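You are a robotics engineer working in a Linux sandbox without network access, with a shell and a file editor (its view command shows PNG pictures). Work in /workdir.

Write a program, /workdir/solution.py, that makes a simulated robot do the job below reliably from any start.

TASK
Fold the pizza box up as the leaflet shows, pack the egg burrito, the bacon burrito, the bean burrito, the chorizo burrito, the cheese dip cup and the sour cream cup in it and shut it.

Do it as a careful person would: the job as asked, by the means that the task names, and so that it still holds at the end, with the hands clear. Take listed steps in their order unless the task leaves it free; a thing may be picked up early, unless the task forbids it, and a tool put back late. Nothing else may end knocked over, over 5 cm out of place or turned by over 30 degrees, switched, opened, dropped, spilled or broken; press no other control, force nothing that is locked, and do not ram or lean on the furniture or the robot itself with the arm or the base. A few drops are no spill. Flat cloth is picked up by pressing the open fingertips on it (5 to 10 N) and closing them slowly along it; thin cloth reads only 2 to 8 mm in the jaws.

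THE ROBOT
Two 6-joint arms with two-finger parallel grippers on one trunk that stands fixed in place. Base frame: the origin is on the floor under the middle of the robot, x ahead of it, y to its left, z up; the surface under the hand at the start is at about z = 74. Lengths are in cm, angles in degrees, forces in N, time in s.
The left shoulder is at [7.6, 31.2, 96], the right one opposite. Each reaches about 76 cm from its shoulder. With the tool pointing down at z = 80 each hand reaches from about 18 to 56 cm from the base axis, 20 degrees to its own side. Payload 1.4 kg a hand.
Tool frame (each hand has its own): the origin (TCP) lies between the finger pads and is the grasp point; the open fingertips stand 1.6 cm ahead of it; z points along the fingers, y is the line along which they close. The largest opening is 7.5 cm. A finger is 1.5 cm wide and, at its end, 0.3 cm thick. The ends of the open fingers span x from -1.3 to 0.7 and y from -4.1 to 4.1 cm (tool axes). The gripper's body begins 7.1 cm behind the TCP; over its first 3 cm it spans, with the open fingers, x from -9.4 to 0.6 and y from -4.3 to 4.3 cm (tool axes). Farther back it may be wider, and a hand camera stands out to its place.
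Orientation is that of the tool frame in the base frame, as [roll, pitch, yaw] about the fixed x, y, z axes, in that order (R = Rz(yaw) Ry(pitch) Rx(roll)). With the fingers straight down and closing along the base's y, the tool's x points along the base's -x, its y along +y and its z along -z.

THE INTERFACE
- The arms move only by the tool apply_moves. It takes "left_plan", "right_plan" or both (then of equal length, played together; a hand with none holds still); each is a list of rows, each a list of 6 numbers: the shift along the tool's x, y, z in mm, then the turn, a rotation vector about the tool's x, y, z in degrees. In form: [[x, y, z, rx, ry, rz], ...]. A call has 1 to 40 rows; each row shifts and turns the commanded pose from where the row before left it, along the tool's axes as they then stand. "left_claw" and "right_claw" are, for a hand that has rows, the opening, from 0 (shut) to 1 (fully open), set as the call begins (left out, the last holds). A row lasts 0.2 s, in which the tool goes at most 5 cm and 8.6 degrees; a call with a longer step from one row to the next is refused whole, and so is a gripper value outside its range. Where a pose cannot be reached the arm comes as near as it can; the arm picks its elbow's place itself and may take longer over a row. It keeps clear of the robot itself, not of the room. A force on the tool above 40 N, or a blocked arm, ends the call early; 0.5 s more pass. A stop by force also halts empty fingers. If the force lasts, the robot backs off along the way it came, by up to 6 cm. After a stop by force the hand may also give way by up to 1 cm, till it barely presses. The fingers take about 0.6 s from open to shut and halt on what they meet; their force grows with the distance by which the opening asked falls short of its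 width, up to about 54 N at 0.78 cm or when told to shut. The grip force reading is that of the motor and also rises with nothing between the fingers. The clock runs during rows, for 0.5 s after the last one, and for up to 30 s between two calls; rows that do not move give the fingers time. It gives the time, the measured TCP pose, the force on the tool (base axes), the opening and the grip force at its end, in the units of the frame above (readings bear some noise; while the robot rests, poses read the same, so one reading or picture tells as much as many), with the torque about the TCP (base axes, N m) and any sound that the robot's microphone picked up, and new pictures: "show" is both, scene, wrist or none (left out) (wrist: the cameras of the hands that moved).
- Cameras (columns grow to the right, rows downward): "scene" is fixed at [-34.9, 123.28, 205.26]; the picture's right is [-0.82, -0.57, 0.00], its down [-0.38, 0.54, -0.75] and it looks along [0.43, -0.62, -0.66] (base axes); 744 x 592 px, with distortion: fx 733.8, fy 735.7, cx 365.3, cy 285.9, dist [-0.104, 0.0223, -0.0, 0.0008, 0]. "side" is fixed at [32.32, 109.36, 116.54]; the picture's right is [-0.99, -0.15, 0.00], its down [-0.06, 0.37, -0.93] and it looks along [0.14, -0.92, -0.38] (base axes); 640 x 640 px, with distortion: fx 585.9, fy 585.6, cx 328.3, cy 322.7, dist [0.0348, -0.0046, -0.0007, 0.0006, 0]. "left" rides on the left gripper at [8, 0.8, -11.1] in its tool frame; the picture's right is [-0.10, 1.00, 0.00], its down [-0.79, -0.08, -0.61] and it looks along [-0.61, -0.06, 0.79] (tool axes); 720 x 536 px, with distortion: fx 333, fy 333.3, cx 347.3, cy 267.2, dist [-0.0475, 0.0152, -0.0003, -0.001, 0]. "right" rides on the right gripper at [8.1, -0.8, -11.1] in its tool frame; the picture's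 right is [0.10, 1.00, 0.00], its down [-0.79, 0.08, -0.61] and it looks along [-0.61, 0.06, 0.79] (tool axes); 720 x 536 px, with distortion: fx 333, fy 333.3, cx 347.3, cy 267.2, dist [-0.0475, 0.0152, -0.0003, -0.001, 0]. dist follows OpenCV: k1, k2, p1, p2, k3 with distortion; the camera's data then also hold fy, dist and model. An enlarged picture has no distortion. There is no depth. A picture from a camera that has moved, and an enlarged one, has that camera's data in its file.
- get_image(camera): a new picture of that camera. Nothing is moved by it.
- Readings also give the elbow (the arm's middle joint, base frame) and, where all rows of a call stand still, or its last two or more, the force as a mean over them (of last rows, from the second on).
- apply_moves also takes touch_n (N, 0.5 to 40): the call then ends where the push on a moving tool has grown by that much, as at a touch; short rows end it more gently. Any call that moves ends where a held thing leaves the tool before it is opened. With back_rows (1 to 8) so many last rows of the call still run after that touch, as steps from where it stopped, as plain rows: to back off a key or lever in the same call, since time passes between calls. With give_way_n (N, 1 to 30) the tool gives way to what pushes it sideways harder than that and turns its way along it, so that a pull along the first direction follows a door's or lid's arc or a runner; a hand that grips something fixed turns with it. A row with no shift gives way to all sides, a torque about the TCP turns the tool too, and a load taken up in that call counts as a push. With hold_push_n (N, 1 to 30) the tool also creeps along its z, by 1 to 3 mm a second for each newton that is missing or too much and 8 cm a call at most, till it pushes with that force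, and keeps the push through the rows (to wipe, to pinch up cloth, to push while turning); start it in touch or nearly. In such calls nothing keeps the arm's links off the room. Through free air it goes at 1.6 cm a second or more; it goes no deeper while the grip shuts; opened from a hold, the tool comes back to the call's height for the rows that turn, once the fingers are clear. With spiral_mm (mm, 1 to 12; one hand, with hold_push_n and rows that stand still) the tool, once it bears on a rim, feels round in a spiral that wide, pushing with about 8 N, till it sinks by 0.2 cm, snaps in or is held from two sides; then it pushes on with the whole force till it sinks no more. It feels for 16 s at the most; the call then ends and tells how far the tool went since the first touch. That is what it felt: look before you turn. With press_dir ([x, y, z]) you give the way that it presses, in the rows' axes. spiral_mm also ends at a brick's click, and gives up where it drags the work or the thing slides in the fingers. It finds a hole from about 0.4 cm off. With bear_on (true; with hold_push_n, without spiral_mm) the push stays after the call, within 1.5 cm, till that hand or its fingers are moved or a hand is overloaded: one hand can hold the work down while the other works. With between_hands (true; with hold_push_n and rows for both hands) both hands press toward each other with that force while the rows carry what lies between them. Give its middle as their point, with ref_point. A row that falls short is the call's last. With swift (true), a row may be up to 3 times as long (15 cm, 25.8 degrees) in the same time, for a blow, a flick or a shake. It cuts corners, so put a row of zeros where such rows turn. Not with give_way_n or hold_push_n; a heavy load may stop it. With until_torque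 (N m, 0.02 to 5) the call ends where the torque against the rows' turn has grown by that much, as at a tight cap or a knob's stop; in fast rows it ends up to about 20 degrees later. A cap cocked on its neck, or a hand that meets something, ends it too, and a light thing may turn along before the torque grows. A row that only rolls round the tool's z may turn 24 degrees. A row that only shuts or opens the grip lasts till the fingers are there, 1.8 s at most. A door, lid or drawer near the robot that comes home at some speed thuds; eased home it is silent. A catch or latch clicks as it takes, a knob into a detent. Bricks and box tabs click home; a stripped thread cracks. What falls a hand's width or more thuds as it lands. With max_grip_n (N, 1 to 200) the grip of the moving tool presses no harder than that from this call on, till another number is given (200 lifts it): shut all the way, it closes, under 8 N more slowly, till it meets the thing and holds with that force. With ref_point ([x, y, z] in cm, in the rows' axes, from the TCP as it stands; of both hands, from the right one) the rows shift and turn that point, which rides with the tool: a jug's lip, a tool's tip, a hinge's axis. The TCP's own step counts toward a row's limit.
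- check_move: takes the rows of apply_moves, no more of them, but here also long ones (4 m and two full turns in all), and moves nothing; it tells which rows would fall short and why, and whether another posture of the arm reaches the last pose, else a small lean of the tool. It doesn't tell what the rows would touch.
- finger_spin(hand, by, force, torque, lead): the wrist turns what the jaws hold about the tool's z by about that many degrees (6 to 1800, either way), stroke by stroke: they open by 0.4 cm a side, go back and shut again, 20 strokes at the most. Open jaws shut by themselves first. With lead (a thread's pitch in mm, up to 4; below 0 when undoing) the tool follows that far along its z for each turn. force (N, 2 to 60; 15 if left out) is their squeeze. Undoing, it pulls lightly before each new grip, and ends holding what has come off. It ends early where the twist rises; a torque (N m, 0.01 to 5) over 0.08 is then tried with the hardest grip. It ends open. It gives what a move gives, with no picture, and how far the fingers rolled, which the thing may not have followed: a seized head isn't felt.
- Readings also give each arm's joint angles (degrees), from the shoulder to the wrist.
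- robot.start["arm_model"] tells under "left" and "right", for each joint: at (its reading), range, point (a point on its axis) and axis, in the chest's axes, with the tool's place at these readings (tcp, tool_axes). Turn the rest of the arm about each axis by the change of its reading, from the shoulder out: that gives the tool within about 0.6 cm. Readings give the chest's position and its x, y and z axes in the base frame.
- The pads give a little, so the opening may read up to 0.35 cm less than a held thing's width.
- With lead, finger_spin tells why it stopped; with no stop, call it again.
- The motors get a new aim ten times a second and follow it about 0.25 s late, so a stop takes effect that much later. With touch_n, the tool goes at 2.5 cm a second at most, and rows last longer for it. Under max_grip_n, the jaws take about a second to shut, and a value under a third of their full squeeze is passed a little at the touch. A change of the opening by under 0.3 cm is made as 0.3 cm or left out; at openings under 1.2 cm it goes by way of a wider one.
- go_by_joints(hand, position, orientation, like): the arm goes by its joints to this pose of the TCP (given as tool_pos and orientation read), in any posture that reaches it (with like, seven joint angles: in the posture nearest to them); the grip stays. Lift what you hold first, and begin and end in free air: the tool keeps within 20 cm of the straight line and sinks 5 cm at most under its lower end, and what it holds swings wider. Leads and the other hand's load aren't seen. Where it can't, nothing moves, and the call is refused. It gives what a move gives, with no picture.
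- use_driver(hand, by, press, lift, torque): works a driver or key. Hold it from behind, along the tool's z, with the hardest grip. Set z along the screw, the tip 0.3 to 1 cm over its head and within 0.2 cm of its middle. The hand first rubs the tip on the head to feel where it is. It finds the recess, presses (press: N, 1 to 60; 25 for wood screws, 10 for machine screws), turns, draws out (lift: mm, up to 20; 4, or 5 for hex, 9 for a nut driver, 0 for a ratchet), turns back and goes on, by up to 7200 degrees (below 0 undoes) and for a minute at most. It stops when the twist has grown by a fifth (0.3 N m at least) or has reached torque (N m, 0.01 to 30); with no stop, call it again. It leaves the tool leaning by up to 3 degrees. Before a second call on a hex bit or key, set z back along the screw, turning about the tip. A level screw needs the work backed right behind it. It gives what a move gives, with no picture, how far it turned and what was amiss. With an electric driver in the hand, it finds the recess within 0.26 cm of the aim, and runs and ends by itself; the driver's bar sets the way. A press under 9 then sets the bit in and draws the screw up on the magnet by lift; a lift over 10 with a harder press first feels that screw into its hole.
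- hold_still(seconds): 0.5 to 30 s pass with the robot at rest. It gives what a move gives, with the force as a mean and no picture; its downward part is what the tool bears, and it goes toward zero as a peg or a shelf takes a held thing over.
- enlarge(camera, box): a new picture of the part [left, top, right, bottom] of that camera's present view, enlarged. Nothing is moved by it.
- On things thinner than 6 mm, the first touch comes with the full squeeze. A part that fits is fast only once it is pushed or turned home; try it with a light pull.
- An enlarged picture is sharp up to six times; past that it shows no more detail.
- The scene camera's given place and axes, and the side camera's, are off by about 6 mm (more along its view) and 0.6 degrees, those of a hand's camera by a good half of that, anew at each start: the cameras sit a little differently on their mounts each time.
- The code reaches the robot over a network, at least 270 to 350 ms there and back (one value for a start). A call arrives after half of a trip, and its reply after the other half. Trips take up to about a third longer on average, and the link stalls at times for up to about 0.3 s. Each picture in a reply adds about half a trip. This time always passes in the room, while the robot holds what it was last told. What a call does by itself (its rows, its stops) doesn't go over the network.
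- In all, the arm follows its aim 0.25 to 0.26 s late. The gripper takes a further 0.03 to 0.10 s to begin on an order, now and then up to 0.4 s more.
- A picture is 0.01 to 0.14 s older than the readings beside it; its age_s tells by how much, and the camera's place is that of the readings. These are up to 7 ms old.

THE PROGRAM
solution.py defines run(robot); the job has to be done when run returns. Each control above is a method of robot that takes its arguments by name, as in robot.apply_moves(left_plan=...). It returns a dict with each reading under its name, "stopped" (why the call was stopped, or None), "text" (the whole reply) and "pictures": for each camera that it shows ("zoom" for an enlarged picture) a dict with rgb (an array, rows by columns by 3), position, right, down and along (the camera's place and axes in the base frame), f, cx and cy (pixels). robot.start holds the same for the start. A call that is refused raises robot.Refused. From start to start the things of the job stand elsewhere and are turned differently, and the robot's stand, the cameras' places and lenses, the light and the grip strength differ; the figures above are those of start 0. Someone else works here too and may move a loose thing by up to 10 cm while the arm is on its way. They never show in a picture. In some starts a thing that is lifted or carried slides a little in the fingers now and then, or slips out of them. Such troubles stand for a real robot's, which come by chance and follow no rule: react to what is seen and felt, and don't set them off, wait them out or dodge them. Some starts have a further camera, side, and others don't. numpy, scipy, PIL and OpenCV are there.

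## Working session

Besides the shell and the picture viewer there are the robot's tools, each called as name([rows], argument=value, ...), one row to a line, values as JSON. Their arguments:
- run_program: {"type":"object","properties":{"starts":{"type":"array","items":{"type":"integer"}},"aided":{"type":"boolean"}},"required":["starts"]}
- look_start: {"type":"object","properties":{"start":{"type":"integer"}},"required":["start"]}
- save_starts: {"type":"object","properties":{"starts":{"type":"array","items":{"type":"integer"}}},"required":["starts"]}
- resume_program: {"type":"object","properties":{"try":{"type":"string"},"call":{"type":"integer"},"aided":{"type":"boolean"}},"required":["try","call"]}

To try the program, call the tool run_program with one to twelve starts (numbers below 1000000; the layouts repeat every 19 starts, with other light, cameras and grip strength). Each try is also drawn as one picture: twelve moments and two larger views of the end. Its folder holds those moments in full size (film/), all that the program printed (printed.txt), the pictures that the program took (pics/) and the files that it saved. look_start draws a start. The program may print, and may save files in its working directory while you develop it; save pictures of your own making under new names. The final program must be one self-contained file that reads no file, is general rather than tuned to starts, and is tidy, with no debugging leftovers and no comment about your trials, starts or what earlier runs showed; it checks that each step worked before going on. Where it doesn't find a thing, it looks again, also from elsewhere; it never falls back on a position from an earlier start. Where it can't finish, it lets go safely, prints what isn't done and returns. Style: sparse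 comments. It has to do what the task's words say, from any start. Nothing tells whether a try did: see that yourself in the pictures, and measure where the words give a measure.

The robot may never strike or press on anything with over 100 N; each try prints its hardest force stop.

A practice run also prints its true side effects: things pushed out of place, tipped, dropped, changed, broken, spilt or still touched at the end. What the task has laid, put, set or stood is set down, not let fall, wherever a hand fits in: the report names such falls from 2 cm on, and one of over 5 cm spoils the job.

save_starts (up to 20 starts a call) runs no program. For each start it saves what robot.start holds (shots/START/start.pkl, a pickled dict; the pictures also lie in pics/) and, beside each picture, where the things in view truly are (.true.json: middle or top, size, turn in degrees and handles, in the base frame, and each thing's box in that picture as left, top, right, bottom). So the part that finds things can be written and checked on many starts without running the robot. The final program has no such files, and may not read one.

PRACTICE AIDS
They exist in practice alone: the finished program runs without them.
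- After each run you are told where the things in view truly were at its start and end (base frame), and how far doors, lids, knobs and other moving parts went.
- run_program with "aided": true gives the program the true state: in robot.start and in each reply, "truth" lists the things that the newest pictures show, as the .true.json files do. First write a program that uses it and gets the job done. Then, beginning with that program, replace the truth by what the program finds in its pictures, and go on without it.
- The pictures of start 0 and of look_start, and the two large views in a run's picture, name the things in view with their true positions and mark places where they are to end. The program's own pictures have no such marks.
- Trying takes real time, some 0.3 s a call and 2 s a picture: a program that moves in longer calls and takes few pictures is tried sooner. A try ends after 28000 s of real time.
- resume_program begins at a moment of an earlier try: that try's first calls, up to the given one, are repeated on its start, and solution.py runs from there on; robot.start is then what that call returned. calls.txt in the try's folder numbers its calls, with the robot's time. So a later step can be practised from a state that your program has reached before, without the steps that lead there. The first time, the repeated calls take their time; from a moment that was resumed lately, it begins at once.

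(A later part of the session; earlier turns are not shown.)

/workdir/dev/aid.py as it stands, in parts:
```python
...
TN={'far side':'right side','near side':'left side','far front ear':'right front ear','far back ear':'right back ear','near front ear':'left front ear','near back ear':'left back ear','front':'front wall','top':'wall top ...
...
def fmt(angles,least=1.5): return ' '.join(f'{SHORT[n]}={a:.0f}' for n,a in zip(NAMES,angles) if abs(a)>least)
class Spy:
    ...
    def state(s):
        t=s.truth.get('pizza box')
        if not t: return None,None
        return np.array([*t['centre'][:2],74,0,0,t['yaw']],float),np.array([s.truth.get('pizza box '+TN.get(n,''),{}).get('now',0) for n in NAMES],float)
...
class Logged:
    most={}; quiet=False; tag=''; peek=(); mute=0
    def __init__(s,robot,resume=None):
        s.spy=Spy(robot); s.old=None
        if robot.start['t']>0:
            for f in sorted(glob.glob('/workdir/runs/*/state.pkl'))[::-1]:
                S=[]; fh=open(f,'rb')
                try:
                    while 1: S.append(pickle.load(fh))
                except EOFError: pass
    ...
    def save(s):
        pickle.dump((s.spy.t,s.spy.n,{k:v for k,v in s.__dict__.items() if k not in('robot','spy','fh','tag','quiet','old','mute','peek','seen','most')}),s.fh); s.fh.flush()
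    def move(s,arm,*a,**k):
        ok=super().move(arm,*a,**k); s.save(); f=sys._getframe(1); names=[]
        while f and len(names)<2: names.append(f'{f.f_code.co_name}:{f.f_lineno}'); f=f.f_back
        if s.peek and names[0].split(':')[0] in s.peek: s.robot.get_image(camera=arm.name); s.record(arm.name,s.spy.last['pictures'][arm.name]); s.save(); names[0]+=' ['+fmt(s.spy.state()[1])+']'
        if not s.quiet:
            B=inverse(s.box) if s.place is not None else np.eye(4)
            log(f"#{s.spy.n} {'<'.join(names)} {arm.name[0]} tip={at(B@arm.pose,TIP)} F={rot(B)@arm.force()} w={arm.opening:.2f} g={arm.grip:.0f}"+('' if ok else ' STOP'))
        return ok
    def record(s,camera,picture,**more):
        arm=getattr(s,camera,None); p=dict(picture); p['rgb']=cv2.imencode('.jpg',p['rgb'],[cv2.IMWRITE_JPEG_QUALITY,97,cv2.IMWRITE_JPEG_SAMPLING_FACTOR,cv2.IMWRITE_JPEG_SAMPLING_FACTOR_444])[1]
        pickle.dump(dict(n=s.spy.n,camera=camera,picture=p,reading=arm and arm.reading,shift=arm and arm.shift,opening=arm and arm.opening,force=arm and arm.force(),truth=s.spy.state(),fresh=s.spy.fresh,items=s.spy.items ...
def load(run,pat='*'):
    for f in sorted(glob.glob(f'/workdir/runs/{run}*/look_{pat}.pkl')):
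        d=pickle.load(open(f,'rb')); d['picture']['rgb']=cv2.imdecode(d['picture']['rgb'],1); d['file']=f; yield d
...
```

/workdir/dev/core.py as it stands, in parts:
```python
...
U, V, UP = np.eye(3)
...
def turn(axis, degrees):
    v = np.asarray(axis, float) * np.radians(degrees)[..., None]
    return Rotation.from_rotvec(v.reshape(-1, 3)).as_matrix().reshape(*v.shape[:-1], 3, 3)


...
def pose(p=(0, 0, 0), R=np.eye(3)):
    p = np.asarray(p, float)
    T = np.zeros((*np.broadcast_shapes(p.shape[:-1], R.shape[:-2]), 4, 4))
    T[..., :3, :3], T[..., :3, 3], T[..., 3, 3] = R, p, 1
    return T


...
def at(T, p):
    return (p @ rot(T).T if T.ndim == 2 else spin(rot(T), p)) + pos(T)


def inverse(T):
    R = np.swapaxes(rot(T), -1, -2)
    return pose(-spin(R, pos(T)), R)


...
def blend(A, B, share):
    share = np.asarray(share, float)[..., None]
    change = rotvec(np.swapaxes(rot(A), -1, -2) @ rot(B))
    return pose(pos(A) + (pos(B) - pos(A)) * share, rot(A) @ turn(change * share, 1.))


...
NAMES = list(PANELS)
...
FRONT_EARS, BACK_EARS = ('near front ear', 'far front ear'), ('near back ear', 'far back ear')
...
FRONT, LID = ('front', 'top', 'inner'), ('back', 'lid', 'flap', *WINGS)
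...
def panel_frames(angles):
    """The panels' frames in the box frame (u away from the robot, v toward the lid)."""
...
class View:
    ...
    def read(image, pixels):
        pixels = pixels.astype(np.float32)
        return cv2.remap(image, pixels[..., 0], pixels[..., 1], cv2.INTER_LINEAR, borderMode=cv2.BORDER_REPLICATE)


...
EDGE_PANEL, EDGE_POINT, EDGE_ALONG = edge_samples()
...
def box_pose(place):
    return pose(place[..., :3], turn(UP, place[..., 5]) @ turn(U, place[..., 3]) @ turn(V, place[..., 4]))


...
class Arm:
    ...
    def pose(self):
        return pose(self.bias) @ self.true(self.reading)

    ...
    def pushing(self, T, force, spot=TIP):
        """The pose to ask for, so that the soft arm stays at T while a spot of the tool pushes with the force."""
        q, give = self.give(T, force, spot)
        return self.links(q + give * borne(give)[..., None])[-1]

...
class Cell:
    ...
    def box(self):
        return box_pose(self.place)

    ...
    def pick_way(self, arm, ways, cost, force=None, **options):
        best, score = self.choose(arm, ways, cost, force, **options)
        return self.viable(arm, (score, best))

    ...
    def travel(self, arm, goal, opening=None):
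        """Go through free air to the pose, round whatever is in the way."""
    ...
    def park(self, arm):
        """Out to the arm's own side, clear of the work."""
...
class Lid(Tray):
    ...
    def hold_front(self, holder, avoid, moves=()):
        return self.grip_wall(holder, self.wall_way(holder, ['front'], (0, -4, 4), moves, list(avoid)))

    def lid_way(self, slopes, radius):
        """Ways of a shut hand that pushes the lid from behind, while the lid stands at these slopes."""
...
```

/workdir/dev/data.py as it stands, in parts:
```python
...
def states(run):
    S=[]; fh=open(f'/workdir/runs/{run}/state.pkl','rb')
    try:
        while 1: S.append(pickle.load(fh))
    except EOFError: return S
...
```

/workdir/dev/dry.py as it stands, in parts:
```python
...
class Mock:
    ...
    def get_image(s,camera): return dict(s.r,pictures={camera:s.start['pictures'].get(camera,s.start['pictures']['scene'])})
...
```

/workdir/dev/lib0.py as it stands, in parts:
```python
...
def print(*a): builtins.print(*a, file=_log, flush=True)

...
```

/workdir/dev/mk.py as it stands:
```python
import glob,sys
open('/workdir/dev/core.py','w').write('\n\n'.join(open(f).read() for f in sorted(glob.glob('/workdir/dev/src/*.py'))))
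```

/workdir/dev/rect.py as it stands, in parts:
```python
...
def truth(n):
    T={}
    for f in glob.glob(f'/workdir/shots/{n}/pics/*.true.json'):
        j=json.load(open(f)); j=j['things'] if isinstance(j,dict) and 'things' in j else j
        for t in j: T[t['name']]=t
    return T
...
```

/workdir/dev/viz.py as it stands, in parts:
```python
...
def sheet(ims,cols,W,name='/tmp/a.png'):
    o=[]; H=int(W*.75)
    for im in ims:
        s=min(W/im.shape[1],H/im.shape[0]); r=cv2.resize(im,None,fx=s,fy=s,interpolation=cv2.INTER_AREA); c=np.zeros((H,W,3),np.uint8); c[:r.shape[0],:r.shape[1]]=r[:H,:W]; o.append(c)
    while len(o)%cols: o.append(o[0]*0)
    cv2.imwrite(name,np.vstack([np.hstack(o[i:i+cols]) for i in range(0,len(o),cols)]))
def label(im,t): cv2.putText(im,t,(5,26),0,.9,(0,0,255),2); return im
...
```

```bash
cd /workdir; dev/lg 076_start9 80:108 '.' 'choose|travel' | cut -c1-160; grep -n "^# 100 " -A22 runs/076_start9/text.txt | cut -c1-200; cat /tmp/b.py; grep -h "robot's body\|other arm\|itself" runs/07*/text.txt | sed 's/row [0-9]*//g; s/short by.*//' | sort | uniq -c
```

```text
== 076_start9
#80 transfer<set_aside r tip=[6.7 -48. 8.2] F=[-0.2 -0.2 0.9] w=6.02 g=0
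STEP raising the side walls #80 t=218 cpu=37
#83 AIM l [(112, 6)] [41.6 8.1 7.4] b=[-0. 0.1 -0.1] | TRUE [40.2 9. 7. ] t0
#84 catch_edge<wedge l tip=[-13.7 -0.6 2. ] F=[0.4 -0.2 -0.7] w=6.50 g=0
#85 catch_edge<wedge l tip=[-13.9 -0.4 -0. ] F=[-0.1 0.4 -1.4] w=6.50 g=0
#86 catch_edge<wedge l tip=[-11.7 -0.4 -0.1] F=[1.4 0. -2.3] w=6.50 g=1
#87 catch_edge<wedge l tip=[-12. -0.1 -0.2] F=[2.5 0.6 -29.3] w=6.50 g=0
#88 catch_edge<wedge l tip=[-12. -0. -0.1] F=[2.7 0.4 -29.1] w=6.50 g=0
#89 catch_edge<wedge l tip=[-11.9 -0.2 -0.2] F=[2.6 0.7 -28.8] w=6.50 g=0
#90 catch_edge<wedge l tip=[-12. -0.1 -0.3] F=[2.4 1. -28. ] w=6.53 g=2
#91 catch_edge<wedge l tip=[-12. -0.1 -0.4] F=[2.2 0.9 -26.6] w=6.55 g=3
#92 catch_edge<wedge l tip=[-12. -0. -0.5] F=[1.8 1.1 -25.2] w=6.60 g=5
#93 catch_edge<wedge l tip=[-12.1 -0. -0.6] F=[1.6 1.2 -24.4] w=6.62 g=7
#94 catch_edge<wedge l tip=[-12.1 -0.1 -0.7] F=[1.6 1.2 -23.7] w=6.60 g=7
#95 catch_edge<wedge l tip=[-12.2 -0.1 -0.8] F=[1.6 1.3 -23.3] w=6.60 g=6
#96 catch_edge<wedge l tip=[-12.3 0. -0.9] F=[1.5 1.2 -22.7] w=6.60 g=6
#97 catch_edge<wedge l tip=[-12.3 0.1 -1.1] F=[1.3 1.5 -22.6] w=6.62 g=7
#98 catch_edge<wedge l tip=[-12.3 0.2 -1.2] F=[0.9 1.5 -21.8] w=6.65 g=8
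#99 wedge<side_wall l tip=[-12.3 0.2 -1.3] F=[1.1 1.2 -19.5] w=6.62 g=8
 TXT 100 ["left hand out of reach, approached as far as the arm can: row 1 (row 1: the arm would meet the robot's body; short by 0.4 cm and 1.0 degrees)"]
PRINT raising the side walls: the left hand could not reach its aim
#101 lift_off<let_go l tip=[-12.6 -0.3 -0.8] F=[4.2 -0.2 -7.5] w=5.42 g=12
#102 lift_off<let_go l tip=[-12.5 0.1 5. ] F=[1.8 -0.3 -2.4] w=3.17 g=0
#108 LOOK r [(321, 8), (348, 6)] [43. 9.2 5.5] b=[-0. 0. 0.2] | TRUE [41.5 9.1 6. ] t0
STEP raising the side walls #108 t=273 cpu=41
1516:# 100 apply_moves t: 253.3
1517-left_tool_pos: [27.98, 8.22, 74.06]
1518-left_orientation: [151.8, 3.6, 90.6]
1519-left_contact_force: [-1.3, -0.3, 20.7]
1520-left_wrist_torque: [-0.03, -0.31, -0.14]
1521-left_gripper_width: 6.5
1522-left_gripper_force: 10.6
1523-left_joint angles: [60.7, 31.0, 0.0, 136.3, -4.8, 112.8, -31.3]
1524-left_elbow: [13.59, 16.4, 118.61]
1525-left hand out of reach, approached as far as the arm can: row 1 (row 1: the arm would meet the robot's body; short by 0.4 cm and 1.0 degrees)
1526-right_tool_pos: [25.29, -45.26, 96.07]
1527-right_orientation: [-179.6, -2.1, 143.6]
1528-right_contact_force: [1.1, -1.8, 0.3]
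1529-right_wrist_torque: [-0.02, -0.03, 0.04]
1530-right_gripper_width: 6.02
1531-right_gripper_force: 0.0
1532-right_joint angles: [-37.8, 6.0, 0.0, 103.0, 73.1, 90.5, -1.4]
1533-right_elbow: [9.79, -32.91, 122.29]
1534-left joints allow a turn about the tool's z of: [0.0, -10.0]
1535-chest position: [-0.01, -0.01, 96.0]
1536-chest axes: [[1.0, 0.0, 0.0002], [0.0, 1.0, 0.0001], [-0.0002, -0.0001, 1.0]]
1537-# 101 apply_moves t: 255.3
1538-left_tool_pos: [27.89, 7.71, 74.55]
import sys,re; sys.path.insert(0,'/workdir/dev')
from data import *
np.set_printoptions(precision=1)
def reply(run,n):
    t=open(f'/workdir/runs/{run}/text.txt').read(); m=re.search(rf'^# {n} \w+ (.*?)(?=^# |\Z)',t,re.S|re.M).group(1); d={}
    for l in m.split('\n'):
        k,_,v=l.partition(': ')
        try: d[k]=eval(v)
        except Exception: pass
    return d,m
if __name__=='__main__':
  for run,n,h in (('075_start3',136,'left'),('075_start5',156,'right'),('075_start5',186,'right'),('075_start12',244,'left'),('075_start12',247,'right'),('075_start5',321,'right'),('075_start3',345,'right'),('075_start12',429,'left')):
    d,m=reply(run,n); S=[s for s in states(run) if s[1]<n][-1][2]; arm=S[h]; T=tool(d,h); q=arm.joints(T)[0]
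    mid,r=arm.balls(q,d[h+'_gripper_width']); g=norm(np.maximum(abs(mid-pos(CROSSBAR[0]))-CROSSBAR[1],0))-r; i=g.argmin()
    print(run,n,h,'pos',pos(T),'z',np.round(T[:3,2],2).tolist(),'x',np.round(T[:3,0],2).tolist(),'q',q,'\n   bar',g.min().round(1),i,mid[i],'shoulder',((norm((mid-arm.base)[:HAND_BALLS,:2])-r[:HAND_BALLS]).min()).round(1),'off',arm.offsets,'chest',d['chest position'],'aimoff',pos(arm.aim)-pos(arm.reading))
     30 left hand out of reach, approached as far as the arm can:  (: the arm would meet the robot's body; 
     22 right hand out of reach, approached as far as the arm can:  (: the arm would meet the robot's body; 
      2 stopped in  (left hand): the arm was blocked (arm near the robot's body); the commanded pose is now the measured one
```

```bash
cd /workdir; cat dev/data.py | head -40; ls runs | tail -30 | tr '\n' ' '; dev/py - <<'EOF'
import sys,glob; sys.path.insert(0,'/workdir/dev')
from data import *
from viz import sheet,label
ims=[]
for d in sorted(glob.glob('/workdir/runs/07[3-6]_start*')):
    run=d.split('/')[-1]
    try: S=[s for s in states(run) if s[2].get('bare') is not None][0][2]
    except Exception as e: continue
    im=np.repeat(np.repeat(np.dstack([S['bare']*200]*3).astype(np.uint8),4,0),4,1).copy()
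    pts=at(box_pose(S['place']),at(panel_frames(np.zeros(15))[EDGE_PANEL],EDGE_POINT))
    for p in pts: cv2.circle(im,(int((p[1]+80)*4),int(p[0]*4)),1,(255,0,0),-1)
    for x in (10,20,30): cv2.line(im,(0,x*4),(20,x*4),(0,0,255),1)
    ims.append(label(im,run))
sheet(ims,4,400); print(len(ims))
EOF
```

```text
"""recorded views with truth"""
import sys,glob,pickle,copy; sys.path.insert(0,'/workdir/dev')
from viz import *
import core
def states(run):
    S=[]; fh=open(f'/workdir/runs/{run}/state.pkl','rb')
    try:
        while 1: S.append(pickle.load(fh))
    except EOFError: return S
def last_state(run): return states(run)[-1]
def views_of(run,lo=0,hi=9999,hide=True):
    leaf=last_state(run)[2]['leaflet']
    fs=sorted(glob.glob(f'/workdir/runs/{run}/look_*.pkl')); last=None
    for f in fs[::-1]:
        last=pickle.load(open(f,'rb'))
        if 'arms' in last: break
    for f in fs:
        if not lo<=int(f[-8:-4])<=hi: continue
        d=pickle.load(open(f,'rb'))
        if 'arms' not in d: continue
        d['picture']['rgb']=cv2.imdecode(d['picture']['rgb'],1)
        for a,b in zip(d['arms'],last['arms']): a.offsets,a.shift,a.white=b.offsets,b.shift,b.white
        arm=[a for a in d['arms'] if a.name==d['camera']][0]
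        v=View(d['picture'],arm)
        for e in d['arms']: v.hide(*e.balls(e.joints(e.pose)[0],e.opening))
        if leaf is not None and hide: v.hide(at(leaf[0],LEAFLET_BALLS),np.full(len(LEAFLET_BALLS),2.4))
        d['bgr']=np.ascontiguousarray(d['picture']['rgb'][...,::-1]); d['all']=last['items']
        yield v,d
065_start10 066_start10 067_start10 068_start10 069_start10 070_start0 070_start1 070_start10 070_start3 071_start1 071_start10 071_start2 071_start4 071_start5 071_start9 072_start5 073_start10 073_start5 074_start10 074_start3 075_start10 075_start12 075_start3 075_start5 076_start0 076_start10 076_start2 076_start3 076_start4 076_start9 12
```

View /tmp/a.png

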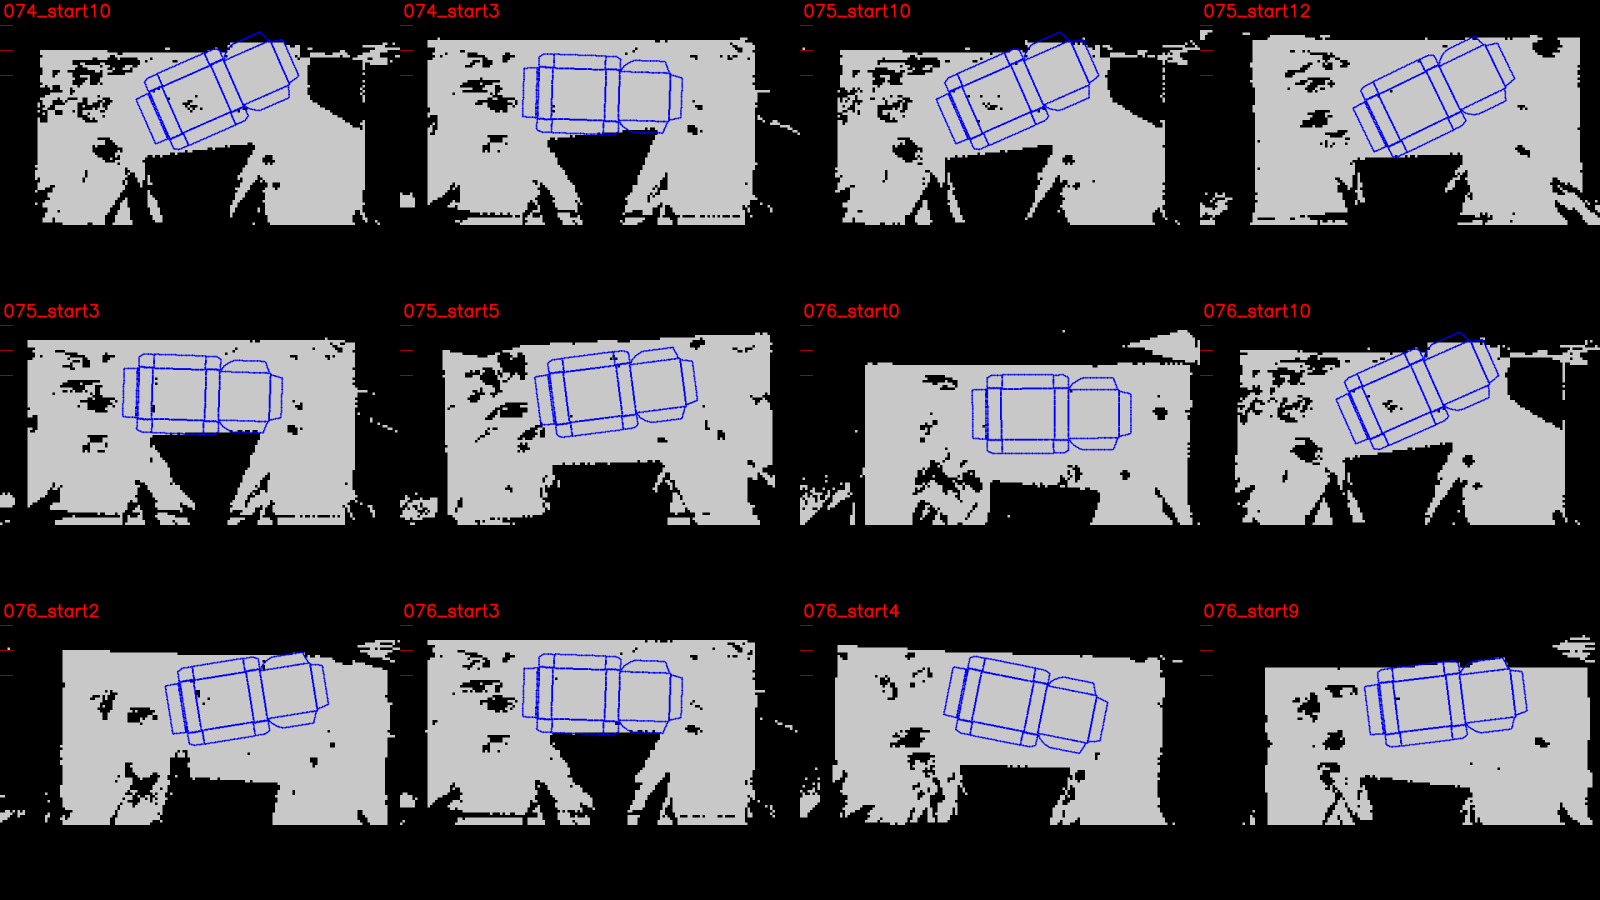

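```bash
cd /workdir; dev/lg 076_start2 486:700 '.' 'choose|travel|set_grip|lift_off' | cut -c1-230 | sed 's/fs=[0-9]* ns=[0-9]* ffe=[0-9]* //g; s/nfe=[0-9]* //g' | awk 'NR<=28 || /STEP|LOOK|AIM|PRINT|TXT|square_wings</ || (NR>40 && NR<75)'
```

```text
== 076_start2
#486 LOOK l [(316, 36), (269, 33), (220, 27)] [39.2 -11.8 1.4] b=[0. -0. -0.3] fbe=74 nbe=97 front=87 top=86 inner=83 back=7 lid=2 | TRUE [38.5 -10.7 3. ] t0 nbe=76 front=90 top=
STEP folding the near wing #486 t=1226 cpu=145
 spot [42.2 -11.8 -10.6]
#487 carry<lid_edge r tip=[0.8 -10.2 1.6] F=[0.1 0.4 -7.5] w=0.88 g=36
#491 LOOK l [(242, 23), (305, 42)] [42. -11.3 -9.6] b=[-0. 0. -0.1] fbe=74 nbe=97 front=87 top=86 inner=83 back=8 lid=2 | TRUE [41.4 -10.4 -8. ] t0 nbe=76 front=90 top=82 inner=9
#493 AIM l [(89, 71)] [42.6 -10.9 -9.6] b=[-0. -0. 0.] fbe=74 nbe=97 front=87 top=86 inner=83 back=9 lid=2 | TRUE [41.4 -10.4 -8. ] t0 front=90 top=82 inner=98
#494 pinch_fold<lid_edge l tip=[-12.1 32.7 3.4] F=[0.7 0.1 -0.4] w=6.29 g=0
#495 pinch_fold<lid_edge l tip=[-11.6 32.8 3.6] F=[-2.1 1. -0.1] w=0.22 g=51
#496 pinch_fold<lid_edge l tip=[-9. 32.5 5.4] F=[0.1 0.5 2.1] w=0.22 g=50
#497 pinch_fold<lid_edge l tip=[-10.7 32.8 5.1] F=[-2.3 0.4 2.5] w=0.22 g=51
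#499 pinch_fold<lid_edge l tip=[-12.8 35.3 9. ] F=[-0.9 1.3 1. ] w=2.51 g=0
#503 LOOK l [(268, 44), (225, 17)] [42.3 -11.2 -9.9] b=[0. -0. 0.2] fbe=75 nbe=97 front=87 top=86 inner=83 back=7 lid=2 nw=52 | TRUE [41.5 -10.4 -9. ] t0 nbe=76 front=90 top=82 i
STEP folding the far wing #503 t=1277 cpu=151
 spot [39.3 -15.2 2.1]
#504 carry<lid_edge r tip=[-0.3 -15.1 1.6] F=[0.2 0. -8.2] w=0.88 g=37
#510 LOOK l [(289, 45), (261, 27), (235, 40)] [39.5 -15.3 1.1] b=[-0. 0. -0.1] fbe=76 nbe=102 front=83 top=73 inner=81 back=6 lid=2 nw=53 | TRUE [38.8 -14.4 2. ] t0 nbe=76 front=
#512 AIM l [(151, 53)] [40.4 -14.7 1.7] b=[-0.1 -0. -0.4] fbe=76 nbe=102 front=83 top=73 inner=81 back=7 lid=2 nw=53 | TRUE [38.8 -14.4 2. ] t0 ns=89 ffe=90 front=90 top=82 inner=98
#513 pinch_fold<lid_edge l tip=[12.5 32.5 3. ] F=[0.7 0.2 0.2] w=6.29 g=0
#514 pinch_fold<lid_edge l tip=[12.2 32.5 3.2] F=[1. -0.4 -1. ] w=0.51 g=45
#515 pinch_fold<lid_edge l tip=[8.5 32.3 5.2] F=[2. -1.7 -0.5] w=0.42 g=41
#516 pinch_fold<lid_edge l tip=[11. 32.3 5. ] F=[0.9 -0.3 0.3] w=0.42 g=40
#518 pinch_fold<lid_edge l tip=[11.3 36.7 7.5] F=[-0.2 -0. 0.2] w=2.53 g=0
#522 LOOK l [(301, 12), (290, 7)] [39.2 -15.4 1.5] b=[0. -0. -0.1] fbe=75 nbe=102 front=83 top=73 inner=81 back=4 lid=2 fw=37 nw=53 | TRUE [38.7 -14.5 3. ] t0 nbe=76 front=90 top
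STEP folding the flap #522 t=1336 cpu=160
 spot [39.2 -15.4 5.5]
#523 carry<lid_edge r tip=[0.7 -10.7 1.6] F=[0.2 0.3 -7.9] w=0.88 g=36
#527 LOOK l [(281, 34), (347, 17)] [39.5 -15.9 4.7] b=[-0. 0. -0.] fbe=75 nbe=101 front=83 top=73 inner=81 back=6 lid=2 fw=34 nw=53 | TRUE [38.9 -14.8 6. ] t0 nbe=76 front=90 top
#529 AIM l [(247, 51)] [40. -15.7 5.3] b=[-0. -0. -0.1] fbe=75 nbe=102 front=83 top=73 inner=81 back=6 lid=2 fw=36 nw=53 | TRUE [38.9 -14.8 6. ] t0 front=90 top=82 inner=98
#539 LOOK l [(340, 16), (287, 29)] [39.8 -15.6 4.4] b=[0. 0. -0.1] fbe=76 nbe=102 front=83 top=73 inner=81 back=6 lid=2 fw=35 nw=52 flap=57 | TRUE [38.9 -14.7 5. ] t0 nbe=76 fron
STEP moving the box #544 t=1398 cpu=168
#546 AIM r [(114, 16)] [39.4 -15.2 4.5] b=[0. -0. 0.1] fbe=76 nbe=102 front=83 top=73 inner=81 back=6 lid=2 fw=35 nw=52 flap=57 | TRUE [38.9 -14.7 5. ] t0 fbe=73 front=90 top=81 
#548 grip_wall<shift_box r tip=[0.1 -10.8 1.8] F=[0.3 -0.6 1.6] w=0.88 g=37
#549 carry<shift_box r tip=[-0.8 -6.5 1.7] F=[-0. -0. -0.1] w=0.88 g=37
#556 LOOK r [(272, 26), (314, 26)] [39. -11. -0.4] b=[0. 0. 0.2] fbe=77 nbe=102 front=83 top=73 inner=81 back=7 lid=2 fw=39 nw=50 flap=59 | TRUE [38.4 -10.5 1. ] t0 nbe=76 front=
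 spot [39. -11. 0.]
STEP squaring the wings #556 t=1426 cpu=171
#558 square_wings<<lambda> r tip=[-2.4 18.8 0. ] F=[-0. 0.6 -21.4] w=0.00 g=40
#561 AIM l [(173, 90)] [38.6 -11.4 -0.3] b=[0. 0. 0.1] fbe=77 nbe=102 front=83 top=73 inner=81 back=6 lid=2 fw=39 nw=51 flap=59 | TRUE [38.4 -10.5 1. ] t1 ns=89 fbe=73 nbe=76 back=-3 lid=2 fw=50 nw=51 fla
#562 settle<overfold l tip=[-17.9 29.3 4.2] F=[1. 1.2 3.6] w=0.00 g=39
#563 settle<overfold l tip=[-17. 29.1 4.5] F=[0.6 0.8 2.3] w=0.00 g=38
#564 settle<overfold l tip=[-17.1 29.1 4.4] F=[1. 1.1 3.3] w=0.00 g=39
#565 overfold<square_wings l tip=[-15.1 28.9 4.4] F=[1. 1. 2.4] w=0.00 g=39
#566 overfold<square_wings l tip=[-14.8 29.2 4.5] F=[0.5 0.9 2.4] w=0.00 g=39
#567 overfold<square_wings l tip=[-13.6 29.3 5.4] F=[0.6 0.6 1.7] w=0.00 g=39
#568 overfold<square_wings l tip=[-12.6 29.1 6. ] F=[2.7 0.8 2.9] w=0.00 g=39
#569 overfold<square_wings l tip=[-12.5 29.1 6. ] F=[3.9 0.7 2.3] w=0.00 g=38
#570 overfold<square_wings l tip=[-11.8 29. 6.3] F=[3.6 -0.1 -0.7] w=0.00 g=38
#571 overfold<square_wings l tip=[-10.3 29. 6.5] F=[3.7 -0.6 -1.8] w=0.00 g=38
#572 overfold<square_wings l tip=[-9.4 29.1 6.4] F=[2.8 -0.9 -3.8] w=0.00 g=39
#573 overfold<square_wings l tip=[-8.2 29.1 5.9] F=[2.4 -1. -4.2] w=0.00 g=39
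#574 overfold<square_wings l tip=[-8.3 29.1 5.5] F=[2. -0.8 -4.4] w=0.00 g=39
#575 overfold<square_wings l tip=[-8.4 29.2 5. ] F=[2.5 -0.3 -4.2] w=0.00 g=39
#576 overfold<square_wings l tip=[-8.4 29.3 4.7] F=[3.1 0.2 -4.3] w=0.00 g=39
#577 overfold<square_wings l tip=[-8.3 29.3 4.6] F=[4.4 0.7 -3.5] w=0.00 g=38
#578 overfold<square_wings l tip=[-8.2 29.3 4.6] F=[5.3 1.1 -3.1] w=0.00 g=39
#579 overfold<square_wings l tip=[-8.2 29.3 4.6] F=[5.3 1.3 -3.2] w=0.00 g=38
#580 overfold<square_wings l tip=[-8.2 29.3 4.6] F=[5.4 1.4 -3.2] w=0.00 g=38
#581 overfold<square_wings l tip=[-8.2 29.3 4.6] F=[5.5 1.5 -3.5] w=0.00 g=39
#582 overfold<square_wings l tip=[-8.2 29.3 4.6] F=[5.7 1.6 -2.9] w=0.00 g=39
#583 overfold<square_wings l tip=[-8.2 29.3 4.6] F=[6.2 1.7 -2.3] w=0.00 g=38
#584 overfold<square_wings l tip=[-8.2 29.3 4.6] F=[6.3 1.8 -2.2] w=0.00 g=39
#585 overfold<square_wings l tip=[-8.2 29.3 4.6] F=[6.7 1.8 -1.4] w=0.00 g=38
#586 overfold<square_wings l tip=[-8.2 29.3 4.6] F=[6.4 1.7 -2. ] w=0.00 g=39
#587 overfold<square_wings l tip=[-8.2 29.3 4.6] F=[5.9 1.6 -2.8] w=0.00 g=39
#588 overfold<square_wings l tip=[-8.2 29.3 4.6] F=[5.8 1.6 -3.3] w=0.00 g=38
#593 AIM l [(99, 6)] [39.3 -11.2 -0.4] b=[-0. -0. -0.1] fbe=77 nbe=102 front=83 top=73 inner=81 back=4 lid=2 fw=40 nw=87 flap=59 | TRUE [38.4 -10.5 1. ] t1 ns=89 fbe=73 nbe=75 back=-3 lid=2 fw=50 nw=78 fl
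#613 square_wings<<lambda> r tip=[-2.6 18.7 5.5] F=[0.5 -0.4 1.1] w=0.00 g=39
#618 LOOK l [(338, 23), (355, 5)] [38.9 -11.3 0.2] b=[0. -0. 0.1] fbe=77 nbe=102 front=83 top=73 inner=81 lid=2 fw=60 nw=76 flap=60 | TRUE [38.4 -10.4 1. ] t1 ns=89 fbe=73 nbe=75 front=90 top=80 in
STEP squaring the wings #618 t=1562 cpu=190
#621 square_wings<<lambda> r tip=[1.5 21.9 -0.2] F=[-0.2 -0.2 -21. ] w=0.00 g=39
#623 AIM l [(181, 16)] [38.8 -11.3 -0.4] b=[0. 0. 0.1] fbe=77 nbe=102 front=83 top=73 inner=81 lid=2 fw=60 nw=77 flap=60 | TRUE [38.4 -10.4 1. ] t1 fs=89 fbe=73 nbe=75 back=-3 lid=2 fw=62 nw=78 flap=57
#643 AIM l [(64, 9)] [39.4 -11.3 0.1] b=[-0. 0. 0.] fbe=77 nbe=102 front=83 top=73 inner=81 lid=2 fw=61 nw=87 flap=59 | TRUE [38.4 -10.4 1. ] t1 fs=89 fbe=73 nbe=75 back=-3 lid=2 fw=63 nw=88 flap=57
#663 square_wings<<lambda> r tip=[1.2 22.3 4.3] F=[0.7 -0.4 0.6] w=0.00 g=39
#668 LOOK l [(407, 37), (356, 3)] [39. -11.2 0. ] b=[0. 0. 0.] fbe=77 nbe=102 front=83 top=73 inner=81 lid=2 fw=91 nw=88 flap=61 | TRUE [38.4 -10.4 1. ] t1 ns=89 fbe=73 nbe=75 front=90 top=80 inner
STEP packing the egg burrito #668 t=1685 cpu=208
#678 AIM r [(182, 68)] [39. -10.7 0.1] b=[0. -0. 0.3] fbe=78 nbe=103 front=83 top=73 inner=81 lid=2 fw=92 nw=88 flap=60 | TRUE [38.4 -10.4 1. ] t1 fs=89 ns=89 fbe=73 nbe=75 top=80 inner=99 back=-3
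STEP packing the bacon burrito #683 t=1721 cpu=210
PRINT packing the bacon burrito: the bacon burrito has moved
#694 LOOK r [(254, 57), (356, 30)] [38.9 -11.1 -0.4] b=[0. 0. 0.4] fbe=79 nbe=102 front=83 top=73 inner=81 lid=2 fw=92 nw=88 flap=63 | TRUE [38.4 -10.4 1. ] t0 nbe=75 front=90 to
STEP packing the bacon burrito #694 t=1750 cpu=214
```

```bash
cd /workdir; for s in 10 4; do dev/lg 076_start$s 430:900 'STEP|LOOK|AIM|PRINT|TXT|GAVE|square_wings<|choose lid_press|choose sweep' | sed 's/fs=[0-9]* ns=[0-9]* ffe=[0-9]* //g; s/nfe=[0-9]* //g' | cut -c1-230| awk '/squaring the wings/{f=1} f' | head -24; done
```

```text
STEP squaring the wings #480 t=1232 cpu=139
 choose sweep_way l 1.6 z=[-0.32, -0.56, -0.77] x=[0.15, 0.77, -0.62]
 choose sweep_way l 1.5 z=[0.32, -0.56, -0.77] x=[-0.94, -0.1, -0.32]
 choose lid_press_way r 1.1 z=[0.0, 0.41, -0.91] x=[-1.0, 0.0, 0.0]
 choose sweep_way l 1.6 z=[-0.32, -0.56, -0.77] x=[0.15, 0.77, -0.62]
#485 AIM l [(284, 49)] [39.4 -10.8 0.1] b=[-0. -0. 0.4] fbe=69 nbe=80 front=88 top=87 inner=94 back=5 lid=2 fw=48 nw=56 flap=57 | TRUE [39.1 -10.4 2. ] t1 fs=89 fbe=67 nbe=76 back=-3 lid=2 fw=51 nw=57 flap=57
PRINT squaring the wings: the box has moved
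#495 LOOK r [(337, 10), (411, 28)] [39.4 -11.3 0.2] b=[0. 0. 0.1] fbe=68 nbe=80 front=88 top=87 inner=94 lid=2 fw=51 nw=57 flap=55 | TRUE [39.1 -10.4 2. ] t1 ns=90 ffe=90 fbe=67 nbe=76 front=90 top=88 inner=91 back=-3 nw=57 fla
STEP squaring the wings #495 t=1295 cpu=153
 choose sweep_way l 1.6 z=[-0.17, -0.3, -0.94] x=[-0.03, 0.95, -0.3]
 choose sweep_way l 1.7 z=[-0.0, -0.34, -0.94] x=[-0.26, -0.91, 0.33]
 choose lid_press_way r -0.4 z=[0.2, 0.35, -0.91] x=[-0.98, 0.04, -0.2]
 choose sweep_way l 1.2 z=[-0.25, -0.43, -0.87] x=[-0.06, 0.9, -0.43]
#499 AIM l [(192, 68)] [39.4 -11.4 0.2] b=[-0. 0. 0.1] fbe=68 nbe=80 front=88 top=87 inner=94 lid=2 fw=51 nw=56 flap=55 | TRUE [39.1 -10.3 1. ] t1 ns=90 fbe=67 nbe=76 back=-3 lid=2 fw=51 nw=57 flap=57
 choose sweep_way l 1.3 z=[0.17, -0.3, -0.94] x=[-0.71, -0.69, 0.09]
#524 AIM l [(55, 3)] [40.2 -10.9 0.6] b=[-0. -0. 0.1] fbe=68 nbe=80 front=88 top=87 inner=94 lid=2 fw=52 nw=87 flap=55 | TRUE [39.1 -10.3 1. ] t1 ns=90 fbe=67 nbe=76 back=-3 lid=2 fw=51 nw=74 flap=57
#547 LOOK l [(343, 13), (323, 4)] [39.5 -10.9 0.5] b=[0. -0. -0.] fbe=69 nbe=80 front=88 top=87 inner=94 lid=2 fw=83 nw=74 flap=56 | TRUE [39.1 -10.2 1. ] t1 ns=90 fbe=67 nbe=76 front=90 top=88 inner=91 back=-3 lid=3 fw=84 nw=7
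STEP squaring the wings #547 t=1414 cpu=171
GAVE UP squaring the wings #547
STEP squaring the wings #516 t=1367 cpu=169
 choose sweep_way l 1.6 z=[-0.32, -0.56, -0.77] x=[-0.1, 0.82, -0.56]
 choose sweep_way l 2.4 z=[0.25, -0.43, -0.87] x=[-0.97, -0.06, -0.25]
 choose lid_press_way r 1.1 z=[0.0, 0.41, -0.91] x=[-1.0, 0.0, 0.0]
 choose sweep_way l 1.5 z=[-0.32, -0.56, -0.77] x=[0.15, 0.77, -0.62]
#521 AIM l [(263, 21)] [38.7 -11. -0.8] b=[0. -0. 0.4] fbe=77 nbe=75 front=87 top=101 inner=77 back=8 lid=2 fw=48 nw=48 flap=64 | TRUE [38.7 -10.3 2. ] t1 fs=89 fbe=75 nbe=76 back=-3 lid=2 fw=51 nw=51 flap=57
PRINT squaring the wings: the box has moved
#531 LOOK r [(415, 12), (399, 18)] [38.8 -11.5 -0.7] b=[0. 0. 0.1] fbe=78 nbe=75 front=87 top=101 inner=77 lid=2 fw=50 nw=52 flap=60 | TRUE [38.7 -10.3 2. ] t1 fbe=75 nbe=76 front=90 top=87 inner=92 back=-3 n
STEP squaring the wings #531 t=1430 cpu=183
 choose sweep_way l 1.4 z=[-0.17, -0.3, -0.94] x=[-0.03, 0.95, -0.3]
 choose sweep_way l 2.9 z=[0.25, -0.43, -0.87] x=[-0.97, -0.06, -0.25]
 choose lid_press_way r 0.2 z=[0.0, 0.41, -0.91] x=[-0.87, -0.46, -0.2]
 choose sweep_way l 1.4 z=[-0.25, -0.43, -0.87] x=[-0.06, 0.9, -0.43]
#535 AIM l [(206, 24)] [38.8 -11.7 -0.2] b=[-0. 0. -0.] fbe=78 nbe=75 front=87 top=101 inner=77 lid=2 fw=50 nw=51 flap=59 | TRUE [38.7 -10.3 2. ] t1 fs=89 fbe=75 nbe=76 back=-3 lid=2 fw=51 nw=51 flap=57
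 choose sweep_way l 2.8 z=[0.25, -0.43, -0.87] x=[-0.97, -0.06, -0.25]
#566 AIM l [(85, 2)] [39.3 -11.4 -0.4] b=[-0. -0. 0.] fbe=77 nbe=75 front=87 top=101 inner=77 lid=2 fw=48 nw=87 flap=58 | TRUE [38.7 -10.3 2. ] t1 fs=89 fbe=74 nbe=76 back=-3 lid=2 fw=51 nw=74 flap=57
#589 LOOK l [(353, 15), (329, 4)] [39. -11.7 -0. ] b=[0. 0. -0.1] fbe=78 nbe=74 front=87 top=101 inner=77 lid=2 fw=87 nw=74 flap=56 | TRUE [38.8 -10.2 2. ] t1 ffe=90 fbe=74 nbe=76 front=90 top=87 inner=92 back=-3 lid=3 fw=87 nw
STEP squaring the wings #589 t=1555 cpu=201
GAVE UP squaring the wings #589
```

```bash
cd /workdir; grep -n "def raise_lid" -A32 dev/ops.py | head -60; grep -n "def raise_lid" -A22 dev/src_c11/*.py | head -40; ls runs/069_start10 | head -20; cat dev/ed.py
```

```text
dev/src_c11/8_lid.py:33:    def raise_lid(self):
dev/src_c11/8_lid.py-34-        """Tip the box to get a finger under the lid, and stand the back wall up with it."""
dev/src_c11/8_lid.py-35-        arm, holder = self.left, self.right
dev/src_c11/8_lid.py-36-        ways, cost, normals = self.lid_way(np.linspace(12, 95, 7), 22.5)
dev/src_c11/8_lid.py-37-        ways = np.concatenate([pose(self.box[:3, 1] * 7 + UP) @ ways[:, :1], ways], 1)
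dev/src_c11/8_lid.py-38-        way = ways[self.pick_way(arm, ways, cost, others=[], skip=LID)]
dev/src_c11/8_lid.py-39-        tilt = self.box @ pose(V * -10.8, turn(U, 15)) @ pose(V * 10.8) @ inverse(self.box)
dev/src_c11/8_lid.py-40-        self.park(arm)
dev/src_c11/8_lid.py-41-        grip = self.hold_front(holder, way[::2], [tilt])
dev/src_c11/8_lid.py-42-        self.travel(arm, way[0], 0)
dev/src_c11/8_lid.py-43-        self.move(holder, [blend(grip, tilt @ grip, .5), tilt @ grip], 4)
dev/src_c11/8_lid.py-44-        self.move(arm, way[1], 6)
dev/src_c11/8_lid.py-45-        self.move(holder, [blend(grip, tilt @ grip, .5), grip, holder.pushing(grip, -UP * 8)], 4)
dev/src_c11/8_lid.py-46-        self.move(arm, arm.pushing(way[2:], normals[1:]), 3)
dev/src_c11/8_lid.py-47-        self.move(arm, way[-2::-1], 2)
dev/src_c11/8_lid.py-48-        self.expect('back', 18)
dev/src_c11/8_lid.py-49-        self.expect('lid', 2)
dev/src_c11/8_lid.py-50-        self.inspect(arm, 'back')
dev/src_c11/8_lid.py-51-
dev/src_c11/8_lid.py-52-    def lid_edge(self, panel):
dev/src_c11/8_lid.py-53-        """Crease a wing or the flap while the other hand holds the front wall."""
dev/src_c11/8_lid.py-54-        arm, holder = self.left, self.right
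dev/src_c11/8_lid.py-55-        if holder.opening > 2 or holder.opening < .3:
calls.txt
film
film.png
log.txt
look_0009.pkl
look_0029.pkl
look_0032.pkl
look_0034.pkl
look_0048.pkl
look_0051.pkl
look_0054.pkl
look_0055.pkl
look_0058.pkl
look_0062.pkl
look_0065.pkl
look_0067.pkl
look_0074.pkl
look_0077.pkl
look_0082.pkl
look_0085.pkl
import glob
def sub(f,a,b):
    f=[g for g in glob.glob('/workdir/dev/src/*.py') if g.split('/')[-1].startswith(f)][0] if len(f)==1 else f
    s=open(f).read(); assert s.count(a)==1,(f,a,s.count(a)); open(f,'w').write(s.replace(a,b))
def between(f,a,b,new):
    f=[g for g in glob.glob('/workdir/dev/src/*.py') if g.split('/')[-1].startswith(f)][0] if len(f)==1 else f
    s=open(f).read(); assert s.count(a)==1,(f,a,s.count(a)); i=s.index(a); j=s.index(b,i+1) if b else len(s); open(f,'w').write(s[:i]+new+s[j:])
import atexit,os
atexit.register(lambda:os.system('python3 /workdir/dev/mk.py'))
```

```bash
cd /workdir; cp -r dev/src dev/src_c13; python3 - <<'EOF'
s=open('/workdir/dev/aid.py').read()
s=s.replace("""s.robot.get_image(camera=arm.name); s.record(arm.name,s.spy.last['pictures'][arm.name]); s.save(); names[0]+=' ['+fmt(s.spy.state()[1])+']'""",
"""cam=s.peek_cam or arm.name; s.robot.get_image(camera=cam); s.record(cam,s.spy.last['pictures'][cam]); s.save(); names[0]+=' ['+s.brief()+']'""")
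s=s.replace("most={}; quiet=False;","most={}; peek_cam=None; show=None; quiet=False;")
s=s.replace("""    def record(s,camera""","""    def brief(s):
        pl,an=s.spy.state(); t=s.spy.truth['pizza box']
        return f"{pl[[0,1,5]]} t{t['tilt']} "+fmt([a if 'pizza box '+TN.get(n,'') in s.spy.fresh and (not s.show or n in s.show) else 0 for n,a in zip(NAMES,an)])
    def record(s,camera""")
s=s.replace("'peek','seen','most')","'peek','seen','most','peek_cam','show')")
open('/workdir/dev/aid.py','w').write(s)
EOF
cat > solution.py <<'EOF'
import sys; sys.path.insert(0,'/workdir/dev')
from aid import *
class T(J):
    def raise_lid(self):
        arm, holder = self.left, self.right
        ways, cost, normals = self.lid_way(np.linspace(12, 95, 7), 22.5)
        ways = np.concatenate([pose(self.box[:3, 1] * 7 + UP) @ ways[:, :1], ways], 1)
        way = ways[self.pick_way(arm, ways, cost, others=[], skip=LID)]
        tilt = self.box @ pose(V * -10.8, turn(U, 15)) @ pose(V * 10.8) @ inverse(self.box)
        self.park(arm)
        grip = self.hold_front(holder, way[::2], [tilt])
        self.travel(arm, way[0], 0)
        self.move(holder, [blend(grip, tilt @ grip, .5), tilt @ grip], 4)
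        self.move(arm, way[1], 6)
        self.move(holder, [blend(grip, tilt @ grip, .5), grip, holder.pushing(grip, -UP * 8)], 4)
        for T in arm.pushing(way[2:], normals[1:])[:4]:
            self.move(arm, blend(arm.goal,T,.5), 2)
            self.move(arm, T, 2)
def run(robot):
    s=T(robot,resume=465); s.peek=('raise_lid',); s.peek_cam='scene'; s.show=('front','back','lid','flap',*BACK_EARS); s.raise_lid()
EOF
```

```text
(no output)
```

resume_program(try="076_start2", call=465, aided=true)

```text
start 2: the program ran to its end; ended at 1211 s after 27 calls; force stops 2, the hardest at 40 N; side effects: order box front is still touched; order box inner is still touched; order box flap is still touched; picture: runs/077_start2/film.png
truly, at the start (base frame, cm): pizza box middle [39.3, 10.1, 74.1], turned 10.0 degrees; egg burrito middle [40.4, -35.8, 75.8], turned -17.0 degrees; pizza box inside top [39.2, 10.2, 74.3], turned 10.0 degrees; bacon burrito middle [45.0, -22.4, 75.8], turned -94.0 degrees; bean burrito middle [63.4, -6.7, 75.8], turned 169.0 degrees; chorizo burrito middle [72.7, -18.7, 75.8], turned -62.0 degrees; cheese dip cup middle [61.8, 46.1, 75.7], turned -45.0 degrees; sour cream cup middle [51.1, 52.0, 75.7], turned 108.0 degrees; pizza box lid flap middle [32.3, 48.2, 74.1], turned to 0.0 degrees (shut 90.0, open 0.0); pizza box lid middle [34.5, 36.0, 74.1], turned to 0.0 degrees (shut 90.0, open 0.0); pizza box left lid wing middle [22.8, 34.2, 74.1], turned to 0.0 degrees (shut 90.0, open 0.0); pizza box right lid wing middle [46.2, 38.5, 74.1], turned to 0.0 degrees (shut 90.0, open 0.0); pizza box back wall middle [36.8, 23.3, 74.1], turned to -0.0 degrees (shut 90.0, open 0.0); pizza box left back ear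 middle [24.2, 20.8, 74.1], turned to 0.0 degrees (shut 90.0, open 0.0); pizza box right back ear middle [49.6, 25.4, 74.1], turned to 0.0 degrees (shut 90.0, open 0.0); pizza box inner wall middle [42.8, -9.2, 74.1], turned to 0.0 degrees (shut 90.0, open 0.0)
truly, at the end (base frame, cm): pizza box middle [38.3, -10.7, 74.3], turned 2.0 degrees; egg burrito middle [40.4, -35.8, 75.8], turned -17.0 degrees; pizza box inside top [38.3, -10.5, 74.5], turned 2.0 degrees; bacon burrito middle [40.4, -46.5, 75.8], turned -28.0 degrees; bean burrito middle [53.8, -36.9, 75.8], turned 89.0 degrees; chorizo burrito middle [72.7, -18.7, 75.8], turned -62.0 degrees; cheese dip cup middle [61.8, 46.1, 75.7], turned -45.0 degrees; sour cream cup middle [31.8, 55.9, 75.7], turned 107.0 degrees; pizza box inner wall middle [38.7, -20.7, 77.0], turned to 97.3 degrees (shut 90.0, open 0.0); pizza box front wall middle [38.8, -21.4, 76.9], turned to 90.1 degrees (shut 90.0, open 0.0); pizza box wall top middle [38.7, -21.1, 79.7], turned to 83.2 degrees (shut 90.0, open 0.0); pizza box lid flap middle [37.4, 11.2, 97.6], turned to 2.6 degrees (shut 90.0, open 0.0); pizza box left front ear middle [31.5, -21.4, 77.0], turned to 89.7 degrees (shut 90.0, open 0.0); pizza box right front ear middle [46.0, -20.8, 77.0], turned to 89.7 degrees (shut 90.0, open 0.0); pizza box left side middle [28.1, -11.2, 77.1], turned to 89.0 degrees (shut 90.0, open 0.0); pizza box right side middle [48.5, -10.3, 77.1], turned to 88.9 degrees (shut 90.0, open 0.0)
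truly, parts that move: pizza box lid flap turns from 90 (shut) to 0 (open) degrees: 0 at the start, 0 to 2.9 on the way, 2.6 at the end; pizza box lid turns from 90 (shut) to 0 (open) degrees: 0 at the start, -1.9 to 37.7 on the way, 37.7 at the end; pizza box left lid wing turns from 90 (shut) to 0 (open) degrees: 0 at the start, 0 to 1.2 on the way, 0.9 at the end; pizza box right lid wing turns from 90 (shut) to 0 (open) degrees: 0 at the start, 0 to 1.1 on the way, 1.1 at the end; pizza box back wall turns from 90 (shut) to 0 (open) degrees: -0 at the start, -2.2 to 2.8 on the way, -0 at the end; pizza box left back ear turns from 90 (shut) to 0 (open) degrees: 0 at the start, -19.9 to 144.7 on the way, 75.7 at the end; pizza box right back ear turns from 90 (shut) to 0 (open) degrees: 0 at the start, -13.7 to 137.8 on the way, 73.2 at the end; pizza box inner wall turns from 90 (shut) to 0 (open) degrees: 0 at the start, 0 to 110.7 on the way, 97.3 at the end
```

```bash
cd /workdir; dev/lg 077_start2 | cut -c1-200; dev/py - <<'EOF'
import sys,glob,pickle,cv2,numpy as np; sys.path.insert(0,'/workdir/dev')
from viz import sheet,label
ims=[]
for f in sorted(glob.glob('/workdir/runs/077_start2/look_*.pkl')):
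    x=pickle.load(open(f,'rb'))
    if x['camera']=='scene': ims.append(label(np.ascontiguousarray(cv2.imdecode(x['picture']['rgb'],1)[...,::-1][130:420,180:560]),f[-8:-4]))
sheet(ims[1:],4,400)
EOF
```

```text
== 077_start2
resumed from /workdir/runs/076_start2/state.pkl 465
 choose raise_lid l 1.8 z=[0.24, -0.87, -0.42] x=[-0.97, -0.26, 0.0]
 choose wall_way r 2.5 z=[0.0, 0.0, -1.0] x=[-1.0, -0.0, 0.0]
#467 AIM r [(144, 19)] [39. -11.2 0.9] b=[-0. 0. 0.2] fs=90 ns=90 ffe=90 fbe=75 nfe=90 nbe=81 front=90 top=90 inner=90 | TRUE [38.3 -10.2 2. ] t0 fs=89 ns=89 ffe=90 nfe=90 nbe=76 front=90 top=83 inner
#468 grip_wall<hold_front r tip=[0.1 -10.7 1.9] F=[-0.1 -0.1 0.6] w=3.98 g=0
#469 grip_wall<hold_front r tip=[0. -10.8 1.7] F=[-0. 0.1 1.6] w=0.88 g=37
#472 raise_lid [[38.2 -11.4 2. ] t13 front=90]<run r tip=[0.1 -11.7 1.8] F=[0.1 1. 0.7] w=0.88 g=37
#474 raise_lid [[38.2 -11.4 2. ] t13 front=90 lid=-2]<run l tip=[0.1 38.1 5.1] F=[-1. 1.5 1. ] w=0.00 g=40
#476 raise_lid [[38.3 -10.7 2. ] t0 front=90 lid=7]<run r tip=[0.1 -10.8 1.6] F=[-0. 0.3 -5.9] w=0.88 g=37
#478 raise_lid [[38.3 -10.7 2. ] t0 front=90 lid=10]<run l tip=[0.2 37.1 8.3] F=[-0.8 1.7 1.5] w=0.00 g=39
#480 raise_lid [[38.3 -10.7 2. ] t1 front=90 lid=16 flap=2]<run l tip=[0.2 36. 11.4] F=[-1.7 2.7 2.2] w=0.00 g=39
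#482 raise_lid [[38.3 -10.7 2. ] t1 front=90 lid=22 flap=3]<run l tip=[0.3 34.6 14.3] F=[-1.1 0.4 1.3] w=0.00 g=40
#484 raise_lid [[38.3 -10.7 2. ] t1 front=90 lid=30 flap=3]<run l tip=[0.1 32.9 17. ] F=[-1.9 0.6 1.3] w=0.00 g=40
#486 raise_lid [[38.3 -10.7 2. ] t1 front=90 lid=38 flap=3]<run l tip=[0. 30.7 19.5] F=[-0.4 -0.4 0.5] w=0.00 g=39
#488 raise_lid [[38.3 -10.7 2. ] t1 front=90 flap=3]<run l tip=[0. 28.4 21.9] F=[0.4 -0.5 0.6] w=0.00 g=39
#490 raise_lid [[38.3 -10.7 2. ] t1 front=90 flap=3]<run l tip=[0.2 25.6 23.8] F=[-0.1 -0.1 0.3] w=0.00 g=39
#492 raise_lid [[38.3 -10.7 2. ] t1 front=90 flap=3]<run l tip=[-0. 22.8 25.5] F=[0.6 -0.5 0.3] w=0.00 g=39
```

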